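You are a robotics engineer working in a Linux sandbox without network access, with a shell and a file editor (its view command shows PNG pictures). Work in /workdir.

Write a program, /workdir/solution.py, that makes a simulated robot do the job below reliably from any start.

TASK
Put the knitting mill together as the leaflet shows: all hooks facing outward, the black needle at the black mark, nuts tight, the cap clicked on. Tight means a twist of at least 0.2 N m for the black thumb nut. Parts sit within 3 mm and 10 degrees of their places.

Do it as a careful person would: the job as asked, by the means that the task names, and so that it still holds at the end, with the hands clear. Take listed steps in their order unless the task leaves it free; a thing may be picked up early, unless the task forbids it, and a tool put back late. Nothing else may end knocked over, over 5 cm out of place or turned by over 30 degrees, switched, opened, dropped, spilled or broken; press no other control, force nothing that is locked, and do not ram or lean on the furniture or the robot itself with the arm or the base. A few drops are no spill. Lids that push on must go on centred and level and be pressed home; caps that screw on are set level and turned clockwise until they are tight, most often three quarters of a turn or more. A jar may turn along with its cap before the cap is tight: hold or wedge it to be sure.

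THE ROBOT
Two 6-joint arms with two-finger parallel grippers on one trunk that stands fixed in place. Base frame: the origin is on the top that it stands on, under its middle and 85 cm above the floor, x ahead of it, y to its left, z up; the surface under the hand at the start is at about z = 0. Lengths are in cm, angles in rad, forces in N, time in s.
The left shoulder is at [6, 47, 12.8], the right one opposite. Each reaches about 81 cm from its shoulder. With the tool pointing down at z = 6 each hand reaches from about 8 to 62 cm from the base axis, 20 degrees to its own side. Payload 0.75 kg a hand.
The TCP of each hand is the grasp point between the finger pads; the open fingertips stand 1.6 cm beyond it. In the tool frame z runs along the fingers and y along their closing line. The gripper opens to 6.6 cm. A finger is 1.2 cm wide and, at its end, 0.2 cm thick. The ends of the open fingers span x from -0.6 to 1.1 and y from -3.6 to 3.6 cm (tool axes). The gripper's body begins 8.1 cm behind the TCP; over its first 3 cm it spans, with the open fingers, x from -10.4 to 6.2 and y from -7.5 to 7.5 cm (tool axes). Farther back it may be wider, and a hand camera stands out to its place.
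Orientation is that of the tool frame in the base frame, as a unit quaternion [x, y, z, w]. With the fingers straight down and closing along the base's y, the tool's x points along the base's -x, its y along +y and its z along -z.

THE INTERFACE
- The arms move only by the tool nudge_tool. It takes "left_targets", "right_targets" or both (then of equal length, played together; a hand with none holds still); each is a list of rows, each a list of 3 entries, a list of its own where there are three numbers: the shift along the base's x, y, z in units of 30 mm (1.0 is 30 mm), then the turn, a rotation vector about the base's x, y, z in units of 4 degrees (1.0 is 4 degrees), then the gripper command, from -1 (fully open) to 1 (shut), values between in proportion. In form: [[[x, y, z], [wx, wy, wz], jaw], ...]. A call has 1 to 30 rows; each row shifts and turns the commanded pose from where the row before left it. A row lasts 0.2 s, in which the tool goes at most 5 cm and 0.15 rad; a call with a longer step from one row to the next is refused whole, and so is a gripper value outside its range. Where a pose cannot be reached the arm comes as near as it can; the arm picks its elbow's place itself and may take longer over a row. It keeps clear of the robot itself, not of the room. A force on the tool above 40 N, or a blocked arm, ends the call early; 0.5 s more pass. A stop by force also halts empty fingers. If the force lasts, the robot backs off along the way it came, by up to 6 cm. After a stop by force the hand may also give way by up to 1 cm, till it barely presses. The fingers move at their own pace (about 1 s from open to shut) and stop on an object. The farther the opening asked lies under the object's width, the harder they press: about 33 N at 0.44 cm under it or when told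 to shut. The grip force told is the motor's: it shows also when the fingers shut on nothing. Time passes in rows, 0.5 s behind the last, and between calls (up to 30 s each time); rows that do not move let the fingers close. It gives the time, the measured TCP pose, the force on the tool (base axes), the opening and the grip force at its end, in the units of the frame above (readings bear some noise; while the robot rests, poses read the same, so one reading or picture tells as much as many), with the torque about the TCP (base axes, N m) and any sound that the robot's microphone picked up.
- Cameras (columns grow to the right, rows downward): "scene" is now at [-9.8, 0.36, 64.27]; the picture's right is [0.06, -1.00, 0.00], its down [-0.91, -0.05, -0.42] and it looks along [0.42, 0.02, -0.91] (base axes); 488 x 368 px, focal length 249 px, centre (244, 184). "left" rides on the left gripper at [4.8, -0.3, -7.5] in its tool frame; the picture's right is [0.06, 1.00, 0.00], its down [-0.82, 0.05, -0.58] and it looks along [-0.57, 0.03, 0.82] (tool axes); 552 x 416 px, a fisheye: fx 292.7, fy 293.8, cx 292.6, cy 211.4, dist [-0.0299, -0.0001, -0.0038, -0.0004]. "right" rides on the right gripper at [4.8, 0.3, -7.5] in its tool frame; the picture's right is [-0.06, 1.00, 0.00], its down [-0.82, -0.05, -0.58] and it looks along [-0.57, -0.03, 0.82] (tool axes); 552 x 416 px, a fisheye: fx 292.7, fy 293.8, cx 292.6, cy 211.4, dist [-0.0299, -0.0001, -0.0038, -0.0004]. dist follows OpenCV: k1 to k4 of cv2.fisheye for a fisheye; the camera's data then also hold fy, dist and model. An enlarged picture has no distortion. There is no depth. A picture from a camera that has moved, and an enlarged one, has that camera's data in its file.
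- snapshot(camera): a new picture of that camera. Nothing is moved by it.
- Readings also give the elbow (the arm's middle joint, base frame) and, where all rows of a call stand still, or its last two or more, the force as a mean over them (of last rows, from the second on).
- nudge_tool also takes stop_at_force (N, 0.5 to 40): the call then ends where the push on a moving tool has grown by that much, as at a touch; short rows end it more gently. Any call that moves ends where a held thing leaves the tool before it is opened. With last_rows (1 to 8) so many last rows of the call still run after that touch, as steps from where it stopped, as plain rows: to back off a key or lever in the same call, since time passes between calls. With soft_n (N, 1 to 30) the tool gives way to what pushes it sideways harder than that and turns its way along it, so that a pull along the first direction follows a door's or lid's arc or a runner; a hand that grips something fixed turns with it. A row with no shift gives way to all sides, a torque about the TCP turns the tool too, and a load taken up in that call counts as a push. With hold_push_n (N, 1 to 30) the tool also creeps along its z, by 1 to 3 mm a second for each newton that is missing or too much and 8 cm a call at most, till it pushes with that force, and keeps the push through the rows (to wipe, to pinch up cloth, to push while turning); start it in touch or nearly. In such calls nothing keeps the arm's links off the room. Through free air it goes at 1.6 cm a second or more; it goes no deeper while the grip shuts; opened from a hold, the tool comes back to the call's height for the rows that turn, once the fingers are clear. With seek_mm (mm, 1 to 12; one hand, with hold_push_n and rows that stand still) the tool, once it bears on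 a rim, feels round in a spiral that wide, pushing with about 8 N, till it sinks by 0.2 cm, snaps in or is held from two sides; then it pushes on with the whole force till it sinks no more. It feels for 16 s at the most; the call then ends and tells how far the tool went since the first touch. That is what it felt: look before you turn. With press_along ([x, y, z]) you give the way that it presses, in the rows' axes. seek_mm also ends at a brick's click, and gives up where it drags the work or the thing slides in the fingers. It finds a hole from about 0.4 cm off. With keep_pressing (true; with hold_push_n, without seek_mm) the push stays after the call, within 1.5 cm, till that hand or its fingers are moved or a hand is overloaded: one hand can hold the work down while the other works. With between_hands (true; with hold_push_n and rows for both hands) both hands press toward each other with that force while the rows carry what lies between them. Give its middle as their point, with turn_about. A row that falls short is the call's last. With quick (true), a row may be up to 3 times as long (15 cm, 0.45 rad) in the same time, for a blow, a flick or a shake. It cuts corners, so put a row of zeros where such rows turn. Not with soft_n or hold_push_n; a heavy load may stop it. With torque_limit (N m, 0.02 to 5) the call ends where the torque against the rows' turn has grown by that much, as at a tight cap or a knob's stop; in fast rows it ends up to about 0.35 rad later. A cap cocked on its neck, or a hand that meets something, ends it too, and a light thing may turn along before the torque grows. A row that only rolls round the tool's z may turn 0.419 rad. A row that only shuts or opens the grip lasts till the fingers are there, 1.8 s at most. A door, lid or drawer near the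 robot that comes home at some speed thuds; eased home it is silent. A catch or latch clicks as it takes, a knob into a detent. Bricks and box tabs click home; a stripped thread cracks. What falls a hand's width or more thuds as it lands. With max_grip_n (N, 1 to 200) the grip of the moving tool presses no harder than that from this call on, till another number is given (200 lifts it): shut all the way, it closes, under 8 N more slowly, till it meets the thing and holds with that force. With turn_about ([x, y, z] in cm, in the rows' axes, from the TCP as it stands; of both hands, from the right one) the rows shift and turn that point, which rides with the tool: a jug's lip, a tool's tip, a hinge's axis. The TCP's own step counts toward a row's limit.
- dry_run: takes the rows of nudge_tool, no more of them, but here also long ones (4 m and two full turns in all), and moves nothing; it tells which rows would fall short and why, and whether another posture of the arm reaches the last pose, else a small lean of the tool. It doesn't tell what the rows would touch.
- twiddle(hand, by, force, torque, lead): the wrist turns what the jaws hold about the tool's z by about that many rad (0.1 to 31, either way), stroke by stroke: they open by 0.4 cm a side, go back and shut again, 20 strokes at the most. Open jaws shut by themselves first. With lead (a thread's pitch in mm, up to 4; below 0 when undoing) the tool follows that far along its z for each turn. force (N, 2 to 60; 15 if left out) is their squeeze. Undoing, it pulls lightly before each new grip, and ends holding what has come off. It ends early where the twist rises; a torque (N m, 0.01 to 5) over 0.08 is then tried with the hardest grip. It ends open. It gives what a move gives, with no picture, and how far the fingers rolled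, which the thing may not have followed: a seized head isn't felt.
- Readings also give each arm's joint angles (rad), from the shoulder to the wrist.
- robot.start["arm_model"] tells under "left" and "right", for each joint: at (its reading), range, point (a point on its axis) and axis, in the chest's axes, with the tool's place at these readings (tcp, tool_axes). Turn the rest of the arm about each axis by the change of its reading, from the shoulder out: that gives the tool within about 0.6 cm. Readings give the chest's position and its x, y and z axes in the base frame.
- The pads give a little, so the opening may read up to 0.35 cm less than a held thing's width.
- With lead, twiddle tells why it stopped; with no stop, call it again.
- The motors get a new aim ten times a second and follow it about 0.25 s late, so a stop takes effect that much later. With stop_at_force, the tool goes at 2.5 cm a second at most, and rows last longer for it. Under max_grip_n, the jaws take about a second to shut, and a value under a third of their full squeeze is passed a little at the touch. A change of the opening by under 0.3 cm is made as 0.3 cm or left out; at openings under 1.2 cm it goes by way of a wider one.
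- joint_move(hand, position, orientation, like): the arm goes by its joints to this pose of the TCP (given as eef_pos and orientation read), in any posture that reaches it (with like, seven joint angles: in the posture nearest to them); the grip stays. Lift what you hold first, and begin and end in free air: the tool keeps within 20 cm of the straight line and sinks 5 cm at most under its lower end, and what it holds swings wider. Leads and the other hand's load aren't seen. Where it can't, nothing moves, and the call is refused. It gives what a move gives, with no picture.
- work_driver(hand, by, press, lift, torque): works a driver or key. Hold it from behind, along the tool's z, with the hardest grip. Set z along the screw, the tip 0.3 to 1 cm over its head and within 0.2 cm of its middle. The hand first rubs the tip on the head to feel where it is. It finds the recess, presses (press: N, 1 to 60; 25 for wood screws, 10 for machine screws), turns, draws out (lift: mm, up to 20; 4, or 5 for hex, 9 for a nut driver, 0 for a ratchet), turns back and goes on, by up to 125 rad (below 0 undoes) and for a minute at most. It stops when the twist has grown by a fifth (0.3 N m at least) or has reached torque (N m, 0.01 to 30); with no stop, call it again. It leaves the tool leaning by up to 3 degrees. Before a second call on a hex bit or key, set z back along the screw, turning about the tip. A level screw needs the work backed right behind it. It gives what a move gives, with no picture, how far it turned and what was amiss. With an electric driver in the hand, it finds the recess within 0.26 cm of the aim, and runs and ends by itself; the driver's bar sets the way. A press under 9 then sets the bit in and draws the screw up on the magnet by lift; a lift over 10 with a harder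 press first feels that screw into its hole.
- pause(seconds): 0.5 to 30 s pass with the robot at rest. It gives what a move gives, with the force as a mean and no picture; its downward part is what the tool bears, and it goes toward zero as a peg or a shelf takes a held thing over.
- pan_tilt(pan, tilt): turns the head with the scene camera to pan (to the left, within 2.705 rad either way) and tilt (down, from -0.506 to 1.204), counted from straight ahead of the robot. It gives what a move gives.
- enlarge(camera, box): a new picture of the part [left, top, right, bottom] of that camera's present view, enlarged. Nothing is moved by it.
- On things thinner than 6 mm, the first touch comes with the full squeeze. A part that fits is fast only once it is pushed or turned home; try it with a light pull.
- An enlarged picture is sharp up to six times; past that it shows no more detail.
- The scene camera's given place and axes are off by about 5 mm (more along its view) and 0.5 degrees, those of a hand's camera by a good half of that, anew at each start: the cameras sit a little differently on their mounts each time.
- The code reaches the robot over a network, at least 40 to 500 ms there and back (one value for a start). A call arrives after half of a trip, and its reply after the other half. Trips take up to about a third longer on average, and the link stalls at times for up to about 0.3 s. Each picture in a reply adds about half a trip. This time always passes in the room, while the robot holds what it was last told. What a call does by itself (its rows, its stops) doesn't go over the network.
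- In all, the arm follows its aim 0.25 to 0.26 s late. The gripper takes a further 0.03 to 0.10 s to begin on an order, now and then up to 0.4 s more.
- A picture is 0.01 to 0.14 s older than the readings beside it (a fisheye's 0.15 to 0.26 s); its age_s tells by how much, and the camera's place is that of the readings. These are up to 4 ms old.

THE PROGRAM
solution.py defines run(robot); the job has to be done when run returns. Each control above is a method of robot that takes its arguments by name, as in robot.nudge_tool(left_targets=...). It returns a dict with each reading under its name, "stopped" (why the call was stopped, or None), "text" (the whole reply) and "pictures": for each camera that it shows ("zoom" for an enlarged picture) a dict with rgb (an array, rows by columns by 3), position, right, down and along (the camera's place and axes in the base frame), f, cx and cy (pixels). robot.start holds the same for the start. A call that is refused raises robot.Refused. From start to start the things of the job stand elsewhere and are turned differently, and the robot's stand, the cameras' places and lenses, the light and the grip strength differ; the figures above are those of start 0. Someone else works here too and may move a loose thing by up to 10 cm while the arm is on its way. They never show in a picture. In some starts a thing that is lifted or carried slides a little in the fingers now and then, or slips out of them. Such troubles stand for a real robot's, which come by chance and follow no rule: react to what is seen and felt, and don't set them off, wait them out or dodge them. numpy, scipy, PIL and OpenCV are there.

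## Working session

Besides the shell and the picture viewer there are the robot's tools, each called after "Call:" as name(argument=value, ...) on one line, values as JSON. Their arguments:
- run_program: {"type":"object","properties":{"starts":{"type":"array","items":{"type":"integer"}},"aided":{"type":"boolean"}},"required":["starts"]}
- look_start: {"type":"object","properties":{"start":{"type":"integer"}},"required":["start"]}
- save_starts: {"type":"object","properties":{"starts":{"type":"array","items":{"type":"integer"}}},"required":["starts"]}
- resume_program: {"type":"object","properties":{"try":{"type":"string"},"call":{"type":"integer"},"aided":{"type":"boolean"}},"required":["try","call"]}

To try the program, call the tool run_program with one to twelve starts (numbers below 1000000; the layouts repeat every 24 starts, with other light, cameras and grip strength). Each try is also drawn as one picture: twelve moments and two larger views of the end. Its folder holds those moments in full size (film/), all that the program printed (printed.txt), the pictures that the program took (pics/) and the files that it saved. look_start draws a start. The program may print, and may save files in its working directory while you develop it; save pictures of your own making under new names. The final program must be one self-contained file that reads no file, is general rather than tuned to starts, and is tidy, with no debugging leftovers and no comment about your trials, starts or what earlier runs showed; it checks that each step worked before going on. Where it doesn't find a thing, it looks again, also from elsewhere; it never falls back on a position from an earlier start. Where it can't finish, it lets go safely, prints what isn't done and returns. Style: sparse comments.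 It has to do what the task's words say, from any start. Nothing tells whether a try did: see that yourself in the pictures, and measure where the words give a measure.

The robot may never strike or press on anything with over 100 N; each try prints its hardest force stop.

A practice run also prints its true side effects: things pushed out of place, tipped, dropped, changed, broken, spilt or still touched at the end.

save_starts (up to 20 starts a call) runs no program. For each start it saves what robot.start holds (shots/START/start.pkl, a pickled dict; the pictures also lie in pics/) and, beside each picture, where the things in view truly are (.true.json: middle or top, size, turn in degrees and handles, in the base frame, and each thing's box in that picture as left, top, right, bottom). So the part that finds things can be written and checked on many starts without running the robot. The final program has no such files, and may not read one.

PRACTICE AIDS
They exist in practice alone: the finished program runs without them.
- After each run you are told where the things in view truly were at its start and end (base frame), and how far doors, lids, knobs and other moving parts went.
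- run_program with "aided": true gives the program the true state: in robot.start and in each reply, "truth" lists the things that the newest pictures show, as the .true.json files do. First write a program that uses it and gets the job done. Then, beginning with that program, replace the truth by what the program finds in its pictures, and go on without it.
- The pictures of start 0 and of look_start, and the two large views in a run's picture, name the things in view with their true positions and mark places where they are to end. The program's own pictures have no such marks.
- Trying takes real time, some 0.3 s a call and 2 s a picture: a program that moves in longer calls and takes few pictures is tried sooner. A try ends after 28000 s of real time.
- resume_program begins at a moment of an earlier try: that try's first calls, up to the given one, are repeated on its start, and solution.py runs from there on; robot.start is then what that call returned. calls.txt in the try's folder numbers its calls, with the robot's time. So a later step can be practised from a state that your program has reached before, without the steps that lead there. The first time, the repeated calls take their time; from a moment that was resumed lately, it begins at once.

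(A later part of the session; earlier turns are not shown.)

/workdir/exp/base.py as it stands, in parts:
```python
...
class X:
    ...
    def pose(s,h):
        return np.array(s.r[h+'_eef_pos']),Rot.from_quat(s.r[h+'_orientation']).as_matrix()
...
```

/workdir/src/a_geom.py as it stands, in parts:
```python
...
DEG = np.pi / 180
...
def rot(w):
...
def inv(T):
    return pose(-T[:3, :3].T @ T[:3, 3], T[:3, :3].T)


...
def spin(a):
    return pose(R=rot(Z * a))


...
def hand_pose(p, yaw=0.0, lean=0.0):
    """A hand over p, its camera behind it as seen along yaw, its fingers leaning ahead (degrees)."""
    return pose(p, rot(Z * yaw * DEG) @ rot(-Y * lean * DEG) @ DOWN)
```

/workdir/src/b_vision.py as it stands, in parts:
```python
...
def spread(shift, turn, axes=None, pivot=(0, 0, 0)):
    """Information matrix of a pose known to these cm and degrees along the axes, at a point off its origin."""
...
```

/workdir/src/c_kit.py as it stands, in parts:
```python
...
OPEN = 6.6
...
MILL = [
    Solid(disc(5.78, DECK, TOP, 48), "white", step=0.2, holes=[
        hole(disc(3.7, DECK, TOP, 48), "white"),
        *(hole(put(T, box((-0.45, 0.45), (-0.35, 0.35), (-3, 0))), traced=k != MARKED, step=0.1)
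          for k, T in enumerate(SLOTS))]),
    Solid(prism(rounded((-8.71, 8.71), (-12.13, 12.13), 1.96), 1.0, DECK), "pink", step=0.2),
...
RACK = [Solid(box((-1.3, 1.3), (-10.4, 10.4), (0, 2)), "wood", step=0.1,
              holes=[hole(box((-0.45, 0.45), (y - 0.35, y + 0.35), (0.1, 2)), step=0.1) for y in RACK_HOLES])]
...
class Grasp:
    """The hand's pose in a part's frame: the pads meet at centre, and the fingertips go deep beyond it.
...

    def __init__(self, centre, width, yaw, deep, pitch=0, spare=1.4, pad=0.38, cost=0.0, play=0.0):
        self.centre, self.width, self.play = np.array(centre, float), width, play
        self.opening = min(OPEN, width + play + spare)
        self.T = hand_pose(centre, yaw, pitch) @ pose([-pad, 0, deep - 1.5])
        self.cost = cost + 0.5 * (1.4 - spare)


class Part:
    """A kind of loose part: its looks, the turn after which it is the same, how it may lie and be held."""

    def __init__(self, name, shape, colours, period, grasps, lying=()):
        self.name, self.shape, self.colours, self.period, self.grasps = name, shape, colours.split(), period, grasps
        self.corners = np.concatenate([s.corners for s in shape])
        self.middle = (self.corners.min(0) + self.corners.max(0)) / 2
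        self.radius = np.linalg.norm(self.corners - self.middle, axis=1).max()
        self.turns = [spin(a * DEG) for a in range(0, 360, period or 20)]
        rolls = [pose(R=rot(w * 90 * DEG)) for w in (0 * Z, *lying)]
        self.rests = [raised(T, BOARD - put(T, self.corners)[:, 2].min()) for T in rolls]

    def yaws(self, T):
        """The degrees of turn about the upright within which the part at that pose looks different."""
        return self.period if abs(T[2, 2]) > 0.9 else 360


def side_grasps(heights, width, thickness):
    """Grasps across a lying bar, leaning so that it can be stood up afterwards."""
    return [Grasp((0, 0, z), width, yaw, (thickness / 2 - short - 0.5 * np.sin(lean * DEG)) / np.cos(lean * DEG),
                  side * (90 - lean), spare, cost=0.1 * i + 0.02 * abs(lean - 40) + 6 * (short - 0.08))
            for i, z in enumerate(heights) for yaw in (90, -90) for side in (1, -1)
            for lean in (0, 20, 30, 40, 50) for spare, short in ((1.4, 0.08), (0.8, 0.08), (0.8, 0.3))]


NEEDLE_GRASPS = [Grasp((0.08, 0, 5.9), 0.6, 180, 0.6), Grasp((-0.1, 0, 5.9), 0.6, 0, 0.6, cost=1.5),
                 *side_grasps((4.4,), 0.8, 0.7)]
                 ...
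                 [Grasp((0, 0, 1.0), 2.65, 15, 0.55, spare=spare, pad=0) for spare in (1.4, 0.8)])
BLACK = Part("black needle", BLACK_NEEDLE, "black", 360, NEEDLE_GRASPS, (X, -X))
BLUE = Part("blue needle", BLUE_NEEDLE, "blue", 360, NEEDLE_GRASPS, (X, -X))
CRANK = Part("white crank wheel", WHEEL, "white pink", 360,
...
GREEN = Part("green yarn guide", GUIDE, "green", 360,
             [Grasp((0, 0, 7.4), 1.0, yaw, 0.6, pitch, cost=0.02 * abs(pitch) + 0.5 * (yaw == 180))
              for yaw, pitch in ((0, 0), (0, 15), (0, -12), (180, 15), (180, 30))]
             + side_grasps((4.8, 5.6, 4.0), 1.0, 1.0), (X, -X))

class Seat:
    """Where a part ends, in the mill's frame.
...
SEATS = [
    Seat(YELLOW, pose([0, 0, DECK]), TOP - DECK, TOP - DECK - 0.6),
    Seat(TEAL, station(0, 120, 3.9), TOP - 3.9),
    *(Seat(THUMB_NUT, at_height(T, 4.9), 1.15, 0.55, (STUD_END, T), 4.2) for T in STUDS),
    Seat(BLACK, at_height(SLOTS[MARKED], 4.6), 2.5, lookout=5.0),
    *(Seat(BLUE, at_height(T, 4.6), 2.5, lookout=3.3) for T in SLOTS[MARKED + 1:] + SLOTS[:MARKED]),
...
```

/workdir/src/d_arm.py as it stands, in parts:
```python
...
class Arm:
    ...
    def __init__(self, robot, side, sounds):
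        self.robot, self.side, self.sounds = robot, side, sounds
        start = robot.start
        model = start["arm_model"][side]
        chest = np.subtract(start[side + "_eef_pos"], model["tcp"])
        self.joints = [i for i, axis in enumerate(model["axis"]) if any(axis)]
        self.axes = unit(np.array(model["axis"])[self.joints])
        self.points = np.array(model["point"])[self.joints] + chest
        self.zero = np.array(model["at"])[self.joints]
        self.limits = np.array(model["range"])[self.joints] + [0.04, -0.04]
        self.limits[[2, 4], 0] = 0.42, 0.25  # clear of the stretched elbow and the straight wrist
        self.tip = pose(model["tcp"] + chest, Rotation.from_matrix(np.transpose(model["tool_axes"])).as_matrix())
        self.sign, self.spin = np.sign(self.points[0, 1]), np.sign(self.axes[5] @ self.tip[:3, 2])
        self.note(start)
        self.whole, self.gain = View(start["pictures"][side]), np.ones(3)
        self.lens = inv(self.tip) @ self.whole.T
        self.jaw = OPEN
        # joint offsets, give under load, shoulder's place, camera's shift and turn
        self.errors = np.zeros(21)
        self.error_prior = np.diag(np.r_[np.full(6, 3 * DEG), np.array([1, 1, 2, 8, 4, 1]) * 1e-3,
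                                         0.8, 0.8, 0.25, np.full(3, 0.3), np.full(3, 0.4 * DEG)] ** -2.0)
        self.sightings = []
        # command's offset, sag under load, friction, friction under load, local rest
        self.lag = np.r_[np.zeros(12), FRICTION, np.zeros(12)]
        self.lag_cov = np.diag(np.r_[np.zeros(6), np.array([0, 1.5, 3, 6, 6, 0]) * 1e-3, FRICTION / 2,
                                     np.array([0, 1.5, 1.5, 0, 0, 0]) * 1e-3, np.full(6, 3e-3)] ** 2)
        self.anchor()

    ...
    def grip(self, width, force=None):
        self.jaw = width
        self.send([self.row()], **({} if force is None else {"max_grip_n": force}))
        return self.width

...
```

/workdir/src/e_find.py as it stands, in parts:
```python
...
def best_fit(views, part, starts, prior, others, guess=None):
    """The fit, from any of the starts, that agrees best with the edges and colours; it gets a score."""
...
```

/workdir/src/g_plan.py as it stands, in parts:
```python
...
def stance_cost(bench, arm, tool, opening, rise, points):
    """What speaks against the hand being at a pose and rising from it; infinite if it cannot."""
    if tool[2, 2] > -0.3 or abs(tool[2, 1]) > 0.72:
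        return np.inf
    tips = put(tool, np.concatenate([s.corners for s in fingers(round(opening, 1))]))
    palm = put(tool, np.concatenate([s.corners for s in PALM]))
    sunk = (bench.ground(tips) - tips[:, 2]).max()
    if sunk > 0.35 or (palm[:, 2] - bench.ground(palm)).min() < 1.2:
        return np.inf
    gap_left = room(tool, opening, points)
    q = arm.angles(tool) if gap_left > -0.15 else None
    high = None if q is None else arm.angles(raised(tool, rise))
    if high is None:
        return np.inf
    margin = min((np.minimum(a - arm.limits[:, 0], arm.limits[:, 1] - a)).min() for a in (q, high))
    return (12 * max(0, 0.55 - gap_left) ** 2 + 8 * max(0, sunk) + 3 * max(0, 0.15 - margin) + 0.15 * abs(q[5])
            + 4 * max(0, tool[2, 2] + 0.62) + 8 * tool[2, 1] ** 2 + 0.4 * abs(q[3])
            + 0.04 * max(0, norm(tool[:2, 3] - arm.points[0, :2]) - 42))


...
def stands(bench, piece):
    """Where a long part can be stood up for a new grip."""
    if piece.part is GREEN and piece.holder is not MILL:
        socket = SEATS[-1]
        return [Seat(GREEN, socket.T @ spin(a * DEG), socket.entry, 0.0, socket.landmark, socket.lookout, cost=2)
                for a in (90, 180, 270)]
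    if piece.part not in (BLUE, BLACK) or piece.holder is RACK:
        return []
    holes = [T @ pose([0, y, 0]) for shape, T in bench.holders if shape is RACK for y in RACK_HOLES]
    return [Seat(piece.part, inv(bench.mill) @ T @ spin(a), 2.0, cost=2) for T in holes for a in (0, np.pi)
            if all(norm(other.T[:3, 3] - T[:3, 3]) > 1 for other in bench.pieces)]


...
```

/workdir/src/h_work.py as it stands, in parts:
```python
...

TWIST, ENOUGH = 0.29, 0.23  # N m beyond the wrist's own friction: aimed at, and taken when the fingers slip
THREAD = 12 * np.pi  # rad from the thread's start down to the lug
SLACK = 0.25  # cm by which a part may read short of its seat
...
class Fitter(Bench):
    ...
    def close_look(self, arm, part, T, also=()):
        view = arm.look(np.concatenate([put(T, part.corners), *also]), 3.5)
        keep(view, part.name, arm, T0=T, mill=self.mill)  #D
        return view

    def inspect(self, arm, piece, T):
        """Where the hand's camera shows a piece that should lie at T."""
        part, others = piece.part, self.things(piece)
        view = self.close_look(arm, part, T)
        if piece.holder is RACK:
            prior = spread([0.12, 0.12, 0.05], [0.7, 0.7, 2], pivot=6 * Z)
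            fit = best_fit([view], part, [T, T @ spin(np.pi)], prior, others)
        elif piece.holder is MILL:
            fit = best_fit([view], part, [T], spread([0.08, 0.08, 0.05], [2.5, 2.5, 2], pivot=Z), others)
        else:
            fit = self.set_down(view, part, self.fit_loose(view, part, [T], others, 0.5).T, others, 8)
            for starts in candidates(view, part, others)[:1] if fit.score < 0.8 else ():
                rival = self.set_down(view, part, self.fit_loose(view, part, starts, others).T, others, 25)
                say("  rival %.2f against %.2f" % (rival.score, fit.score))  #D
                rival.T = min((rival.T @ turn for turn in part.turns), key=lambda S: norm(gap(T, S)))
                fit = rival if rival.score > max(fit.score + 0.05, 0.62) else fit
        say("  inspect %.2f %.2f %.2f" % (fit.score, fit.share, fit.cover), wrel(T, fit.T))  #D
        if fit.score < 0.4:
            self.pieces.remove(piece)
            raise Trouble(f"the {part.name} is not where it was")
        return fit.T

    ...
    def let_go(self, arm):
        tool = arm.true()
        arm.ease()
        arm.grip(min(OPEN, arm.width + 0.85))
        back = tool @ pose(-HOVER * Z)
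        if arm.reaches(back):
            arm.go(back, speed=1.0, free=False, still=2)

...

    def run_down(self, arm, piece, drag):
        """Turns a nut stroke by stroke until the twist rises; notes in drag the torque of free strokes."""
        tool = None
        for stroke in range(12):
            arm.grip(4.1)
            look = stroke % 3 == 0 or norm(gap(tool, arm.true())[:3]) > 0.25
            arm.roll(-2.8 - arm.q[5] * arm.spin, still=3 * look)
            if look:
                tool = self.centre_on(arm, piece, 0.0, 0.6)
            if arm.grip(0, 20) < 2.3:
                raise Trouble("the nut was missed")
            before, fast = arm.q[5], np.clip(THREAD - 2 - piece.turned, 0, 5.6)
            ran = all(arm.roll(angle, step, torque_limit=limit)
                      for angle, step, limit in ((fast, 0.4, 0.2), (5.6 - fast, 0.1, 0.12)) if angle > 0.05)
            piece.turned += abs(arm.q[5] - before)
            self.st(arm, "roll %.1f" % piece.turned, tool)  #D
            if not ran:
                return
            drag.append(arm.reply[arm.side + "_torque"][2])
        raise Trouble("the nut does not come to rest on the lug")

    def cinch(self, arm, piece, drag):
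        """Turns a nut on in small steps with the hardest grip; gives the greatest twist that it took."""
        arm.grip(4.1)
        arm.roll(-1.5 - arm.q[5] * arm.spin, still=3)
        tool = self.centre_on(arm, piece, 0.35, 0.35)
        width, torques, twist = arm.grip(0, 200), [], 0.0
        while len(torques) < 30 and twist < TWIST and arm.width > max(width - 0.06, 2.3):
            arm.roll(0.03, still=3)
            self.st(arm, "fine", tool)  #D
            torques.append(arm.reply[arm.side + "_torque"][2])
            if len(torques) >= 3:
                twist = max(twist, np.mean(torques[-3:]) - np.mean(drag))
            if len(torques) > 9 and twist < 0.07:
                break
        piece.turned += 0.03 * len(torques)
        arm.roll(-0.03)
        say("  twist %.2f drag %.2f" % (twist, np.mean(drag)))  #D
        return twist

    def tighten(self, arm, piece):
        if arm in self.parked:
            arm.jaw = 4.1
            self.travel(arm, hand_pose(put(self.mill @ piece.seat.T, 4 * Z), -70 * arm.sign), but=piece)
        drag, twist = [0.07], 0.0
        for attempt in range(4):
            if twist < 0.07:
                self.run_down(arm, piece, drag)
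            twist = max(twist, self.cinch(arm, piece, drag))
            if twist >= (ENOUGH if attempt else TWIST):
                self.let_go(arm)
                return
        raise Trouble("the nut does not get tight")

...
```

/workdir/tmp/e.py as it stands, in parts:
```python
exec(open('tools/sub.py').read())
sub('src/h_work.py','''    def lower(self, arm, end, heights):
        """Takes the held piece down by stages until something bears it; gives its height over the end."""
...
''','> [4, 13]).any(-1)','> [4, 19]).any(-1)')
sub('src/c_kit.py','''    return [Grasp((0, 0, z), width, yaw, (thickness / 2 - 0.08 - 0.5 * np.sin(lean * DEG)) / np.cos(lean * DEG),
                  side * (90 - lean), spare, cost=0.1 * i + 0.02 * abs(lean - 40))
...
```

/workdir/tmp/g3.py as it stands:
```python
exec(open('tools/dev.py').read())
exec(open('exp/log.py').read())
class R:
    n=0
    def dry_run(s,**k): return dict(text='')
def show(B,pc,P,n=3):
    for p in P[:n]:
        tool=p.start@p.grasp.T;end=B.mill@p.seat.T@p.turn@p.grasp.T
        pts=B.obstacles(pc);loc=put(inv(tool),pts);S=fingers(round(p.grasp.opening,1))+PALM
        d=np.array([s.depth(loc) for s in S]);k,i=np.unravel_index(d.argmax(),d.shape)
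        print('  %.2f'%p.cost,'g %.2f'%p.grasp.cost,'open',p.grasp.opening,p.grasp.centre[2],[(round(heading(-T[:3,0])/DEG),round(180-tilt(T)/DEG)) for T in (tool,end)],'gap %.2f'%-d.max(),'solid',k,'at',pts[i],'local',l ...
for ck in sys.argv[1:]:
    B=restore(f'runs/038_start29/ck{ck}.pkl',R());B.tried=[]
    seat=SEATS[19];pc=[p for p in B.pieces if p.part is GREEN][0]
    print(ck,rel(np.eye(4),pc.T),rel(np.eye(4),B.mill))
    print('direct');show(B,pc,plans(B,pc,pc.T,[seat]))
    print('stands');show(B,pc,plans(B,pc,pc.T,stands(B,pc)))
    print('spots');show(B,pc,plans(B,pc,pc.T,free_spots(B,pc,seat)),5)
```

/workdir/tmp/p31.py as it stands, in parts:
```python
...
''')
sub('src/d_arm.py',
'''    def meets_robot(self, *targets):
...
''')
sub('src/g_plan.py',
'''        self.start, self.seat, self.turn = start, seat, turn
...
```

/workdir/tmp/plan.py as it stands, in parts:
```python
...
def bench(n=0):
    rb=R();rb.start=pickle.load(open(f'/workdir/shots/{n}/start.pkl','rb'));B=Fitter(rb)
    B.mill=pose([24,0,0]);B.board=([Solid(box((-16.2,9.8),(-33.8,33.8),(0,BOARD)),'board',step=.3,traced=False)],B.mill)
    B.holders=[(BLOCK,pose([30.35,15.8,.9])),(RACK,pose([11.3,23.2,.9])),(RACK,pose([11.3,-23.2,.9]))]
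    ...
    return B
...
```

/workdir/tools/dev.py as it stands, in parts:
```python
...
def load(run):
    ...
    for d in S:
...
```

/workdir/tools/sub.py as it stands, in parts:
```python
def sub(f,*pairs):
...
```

```bash
cd /workdir && python3 - <<'EOF'
exec(open('tools/sub.py').read())
sub('src/c_kit.py',
'''    def __init__(self, centre, width, yaw, deep, pitch=0, spare=1.4, pad=0.38, cost=0.0, play=0.0):
        self.centre, self.width, self.play = np.array(centre, float), width, play
        self.opening = min(OPEN, width + play + spare)
        self.T = hand_pose(centre, yaw, pitch) @ pose([-pad, 0, deep - 1.5])
''','''    def __init__(self, centre, width, yaw, deep, pitch=0, spare=1.4, pad=0.38, cost=0.0, play=0.0, roll=0):
        self.centre, self.width, self.play = np.array(centre, float), width, play
        self.opening = min(OPEN, width + play + spare)
        self.T = pose(centre, rot(X * roll * DEG)) @ hand_pose(0 * Z, yaw, pitch) @ pose([-pad, 0, deep - 1.5])
''',
'''    """A kind of loose part: its looks, the turn after which it is the same, how it may lie and be held."""

    def __init__(self, name, shape, colours, period, grasps, lying=()):
''','''    """A kind of loose part: its looks, how it may be held and how it may lie.

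    It looks the same after a turn by period degrees, and fits its hole again after a turn by key degrees.
    """

    def __init__(self, name, shape, colours, period, grasps, lying=(), key=360):
''',
'''        self.turns = [spin(a * DEG) for a in range(0, 360, period or 20)]
''','''        self.turns, self.keys = ([spin(a * DEG) for a in range(0, 360, step)] for step in (period or 20, key))
''',
'''for spare, short in ((1.4, 0.08), (0.8, 0.08), (0.8, 0.3))]''','''for spare, short in ((1.4, 0.08), (0.8, 0.08), (0.8, 0.3), (0.45, 0.2))]''',
'''BLACK_NEEDLE, "black", 360, NEEDLE_GRASPS, (X, -X))''','''BLACK_NEEDLE, "black", 360, NEEDLE_GRASPS, (X, -X), 180)''',
'''BLUE_NEEDLE, "blue", 360, NEEDLE_GRASPS, (X, -X))''','''BLUE_NEEDLE, "blue", 360, NEEDLE_GRASPS, (X, -X), 180)''',
'''             + side_grasps((4.8, 5.6, 4.0), 1.0, 1.0), (X, -X))''',
'''             + [Grasp((2.0, 0, 8.1), 0.8, yaw, 0.45, cost=0.5, roll=roll) for yaw in (0, 180) for roll in (90, -90)]
             + side_grasps((4.8, 5.6, 4.0), 1.0, 1.0), (X, -X), 90)''')
sub('src/g_plan.py',
'''    return (12 * max(0, 0.55 - gap_left) ** 2 + 8 * max(0, sunk) + 3 * max(0, 0.15 - margin) + 0.15 * abs(q[5])
            + 4 * max(0, tool[2, 2] + 0.62) + 8 * tool[2, 1] ** 2 + 0.4 * abs(q[3])
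''','''    return (12 * max(0, 0.55 - gap_left) ** 2 + 15 * max(0, 0.1 - gap_left) + 8 * max(0, sunk) + 3 * max(0, 0.15 - margin)
            + 0.15 * abs(q[5]) + 4 * max(0, tool[2, 2] + 0.62) + 8 * tool[2, 1] ** 2 + 0.4 * abs(q[3])
''',
'''        return [Seat(GREEN, socket.T @ spin(a * DEG), socket.entry, 0.0, socket.landmark, socket.lookout, cost=2)
                for a in (90, 180, 270)]
''','''        return [Seat(GREEN, socket.T @ key, socket.entry, 0.0, socket.landmark, socket.lookout, cost=2)
                for key in GREEN.keys[1:]]
''',
'''    return [Seat(piece.part, inv(bench.mill) @ T @ spin(a), 2.0, cost=2) for T in holes for a in (0, np.pi)
''','''    return [Seat(piece.part, inv(bench.mill) @ T @ key, 2.0, cost=2) for T in holes for key in piece.part.keys
''')
sub('src/d_arm.py','''        self.jaw = OPEN
''','''        self.jaw, self.drag = OPEN, [0.05]  # drag: the torques read while the wrist turned freely
''')
sub('src/h_work.py',
'''TWIST, ENOUGH = 0.29, 0.23  # N m beyond the wrist's own friction: aimed at, and taken when the fingers slip
''','''TWISTS = 0.29, 0.27, 0.25, 0.21  # N m beyond the wrist's own friction that count as tight, grip by grip
''',
'''        view = self.close_look(arm, part, T)
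        if piece.holder is RACK:
            prior = spread([0.12, 0.12, 0.05], [0.7, 0.7, 2], pivot=6 * Z)
            fit = best_fit([view], part, [T, T @ spin(np.pi)], prior, others)
        elif piece.holder is MILL:
            fit = best_fit([view], part, [T], spread([0.08, 0.08, 0.05], [2.5, 2.5, 2], pivot=Z), others)
''','''        view, keyed = self.close_look(arm, part, T), [T @ key for key in part.keys]
        if piece.holder is RACK:
            fit = best_fit([view], part, keyed, spread([0.12, 0.12, 0.05], [0.7, 0.7, 2], pivot=6 * Z), others)
        elif piece.holder is MILL:
            fit = best_fit([view], part, keyed, spread([0.08, 0.08, 0.05], [2.5, 2.5, 2], pivot=Z), others)
''',
'''    def run_down(self, arm, piece, drag):
        """Turns a nut stroke by stroke until the twist rises; notes in drag the torque of free strokes."""
''','''    def run_down(self, arm, piece):
        """Turns a nut stroke by stroke until the twist rises."""
''',
'''            drag.append(arm.reply''','''            arm.drag.append(arm.reply''',
'''    def cinch(self, arm, piece, drag):''','''    def cinch(self, arm, piece):''',
'''twist < TWIST and arm.width''','''twist < TWISTS[0] and arm.width''',
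'''np.mean(torques[-3:]) - np.mean(drag))''','''np.mean(torques[-3:]) - np.mean(arm.drag))''',
'''(twist, np.mean(drag)))  #D''','''(twist, np.mean(arm.drag)))  #D''',
'''        drag, twist = [0.07], 0.0
        for attempt in range(4):
            if twist < 0.07:
                self.run_down(arm, piece, drag)
            twist = max(twist, self.cinch(arm, piece, drag))
            if twist >= (ENOUGH if attempt else TWIST):
                self.let_go(arm)
''','''        twist = 0.0
        for enough in TWISTS:
            if twist < 0.07:
                self.run_down(arm, piece)
            twist = max(twist, self.cinch(arm, piece))
            if twist >= enough:
                arm.grip(3.0)
                self.let_go(arm)
''')
EOF
python3 tmp/g3.py 649 719
cat > tmp/k1.py <<'EOF'
exec(open('/workdir/tools/dev.py').read())
import re
res={}
for d in sorted(glob.glob('runs/038_start*')):
    A,_=load(d[5:]);L=open(d+'/log.txt').read();out=[];placed=[]
    for i,name in re.findall(r'\[(\d+) ([a-z ]+)\]\n  check',L):
        v=A[int(i)];part=[s.part for s in SEATS if s.part.name==name][0];T=v.T0
        if len(part.keys)>1:
            others=[(MILL,v.mill)]+placed
            sc=[best_fit([v],part,[T@k],spread([0.08,0.08,0.3],[1.5,1.5,3]),others).score for k in part.keys]
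            out.append('%s%.2f'%(name[2] if part is not GREEN else 'G',sc[0]-max(sc[1:])))
        placed.append((part.shape,T))
    print(d[5:],' '.join(out),flush=True)
EOF
python3 tmp/k1.py
```

```text
649 [230.6 139.9  15.2 -69.1 -69.3  68. ] [235.2   5.8   0.    0.    0.   -0.6]
direct
  8.64 g 1.50 open 1.45 5.6 [(-2, 50), (124, 40)] gap -0.01 solid 0 at [16.21 12.65  2.25] local [ 0.58 -1.42  0.19]
  12.66 g 1.92 open 1.8 5.6 [(-2, 50), (124, 40)] gap -0.13 solid 0 at [16.21 12.65  2.25] local [ 0.58 -1.42  0.34]
stands
  10.25 g 1.50 open 1.45 5.6 [(-2, 50), (34, 40)] gap -0.01 solid 0 at [16.21 12.65  2.25] local [ 0.58 -1.42  0.19]
  10.68 g 1.29 open 1.45 5.6 [(179, 40), (-146, 50)] gap -0.03 solid 1 at [16.41 12.71  2.25] local [0.08 1.35 0.27]
  10.74 g 1.29 open 1.45 5.6 [(-1, 40), (34, 50)] gap -0.03 solid 0 at [16.41 12.71  2.25] local [ 0.68 -1.35  0.27]
spots
  6.05 g 0.50 open 2.2 8.1 [(89, 1), (-90, 0)] gap 0.71 solid 1 at [12.14 14.56  2.89] local [ 1.93  2.83 -0.35]
  12.95 g 1.29 open 1.45 5.6 [(179, 40), (0, 40)] gap -0.03 solid 1 at [16.41 12.71  2.25] local [0.08 1.35 0.27]
  13.08 g 1.50 open 1.45 5.6 [(-2, 50), (180, 50)] gap -0.01 solid 0 at [16.21 12.65  2.25] local [ 0.58 -1.42  0.19]
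  13.18 g 1.70 open 1.45 5.6 [(179, 20), (0, 20)] gap -0.03 solid 1 at [16.81 12.77  2.25] local [0.05 1.29 0.42]
  13.27 g 1.50 open 1.45 5.6 [(179, 30), (0, 30)] gap -0.04 solid 1 at [16.41 12.71  2.25] local [-0.13  1.35  0.25]
719 [230.8 138.6  15.2 -69.4 -69.   67.5] [236.    5.1   0.    0.    0.   -0.6]
direct
  7.78 g 1.50 open 1.45 5.6 [(-2, 50), (124, 40)] gap 0.03 solid 0 at [16.47 12.63  2.25] local [ 0.41 -1.37  0.38]
  11.71 g 1.92 open 1.8 5.6 [(-2, 50), (124, 40)] gap -0.10 solid 0 at [16.47 12.63  2.25] local [ 0.41 -1.37  0.54]
stands
  9.39 g 1.50 open 1.45 5.6 [(-2, 50), (34, 40)] gap 0.03 solid 0 at [16.47 12.63  2.25] local [ 0.41 -1.37  0.38]
  9.95 g 1.29 open 1.45 5.6 [(178, 40), (-146, 50)] gap -0.01 solid 1 at [16.47 12.63  2.25] local [0.14 1.37 0.3 ]
  10.02 g 1.29 open 1.45 5.6 [(-2, 40), (34, 50)] gap -0.01 solid 0 at [16.47 12.63  2.25] local [ 0.62 -1.37  0.3 ]
spots
  6.05 g 0.50 open 2.2 8.1 [(89, 1), (-90, 0)] gap 0.69 solid 1 at [12.17 14.51  2.88] local [ 1.95  2.81 -0.35]
  12.22 g 1.50 open 1.45 5.6 [(-2, 50), (180, 50)] gap 0.03 solid 0 at [16.47 12.63  2.25] local [ 0.41 -1.37  0.38]
  12.22 g 1.29 open 1.45 5.6 [(178, 40), (0, 40)] gap -0.01 solid 1 at [16.47 12.63  2.25] local [0.14 1.37 0.3 ]
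  12.65 g 1.50 open 1.45 5.6 [(178, 30), (0, 30)] gap -0.02 solid 1 at [16.47 12.63  2.25] local [-0.07  1.37  0.28]
  12.78 g 1.29 open 1.45 5.6 [(-2, 40), (180, 40)] gap -0.01 solid 0 at [16.47 12.63  2.25] local [ 0.62 -1.37  0.3 ]Traceback (most recent call last):
  File "/workdir/tmp/k1.py", line 5, in <module>
    A,_=load(d[5:]);L=open(d+'/log.txt').read();out=[];placed=[]
        ~~~~^^^^^^^
  File "<string>", line 82, in load
IndexError: list index out of range
```

```bash
cd /workdir; ls -la runs/*/views.pkl 2>/dev/null | awk '{print $5, $9}' | tail -40; diff -r src tmp/src_038 | grep -c '^[<>]'; ls shots | head -30 | tr '\n' ' '; df -h /workdir | tail -1
```

```text
865 runs/008_start0/views.pkl
38426366 runs/011_start0/views.pkl
12711155 runs/015_start1/views.pkl
12711155 runs/015_start10/views.pkl
12711155 runs/015_start12/views.pkl
12711155 runs/015_start2/views.pkl
12711155 runs/015_start4/views.pkl
12711155 runs/015_start6/views.pkl
12711155 runs/015_start8/views.pkl
12711155 runs/015_start9/views.pkl
38784942 runs/016_start0/views.pkl
5930753 runs/017_start0/views.pkl
5930753 runs/017_start5/views.pkl
30255283 runs/021_start0/views.pkl
30255283 runs/021_start12/views.pkl
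18228224 runs/026_start2/views.pkl
18280824 runs/028_start15/views.pkl
16124332 runs/028_start4/views.pkl
16124332 runs/028_start7/views.pkl
292 runs/031_start28/views.pkl
292 runs/032_start28/views.pkl
292 runs/033_start28/views.pkl
8989679 runs/034_start11/views.pkl
33037310 runs/036_start1/views.pkl
35193802 runs/036_start16/views.pkl
33037310 runs/036_start2/views.pkl
33037310 runs/036_start4/views.pkl
31959064 runs/037_start10/views.pkl
32498187 runs/037_start13/views.pkl
4575000 runs/039_start28/views.pkl
26696251 runs/040_start28/views.pkl
16959317 runs/041_start28/views.pkl
72
0 1 10 11 12 13 14 15 16 17 18 19 2 3 4 5 6 7 8 9 /dev/vda        252G  2.9G   79G   4% /
```

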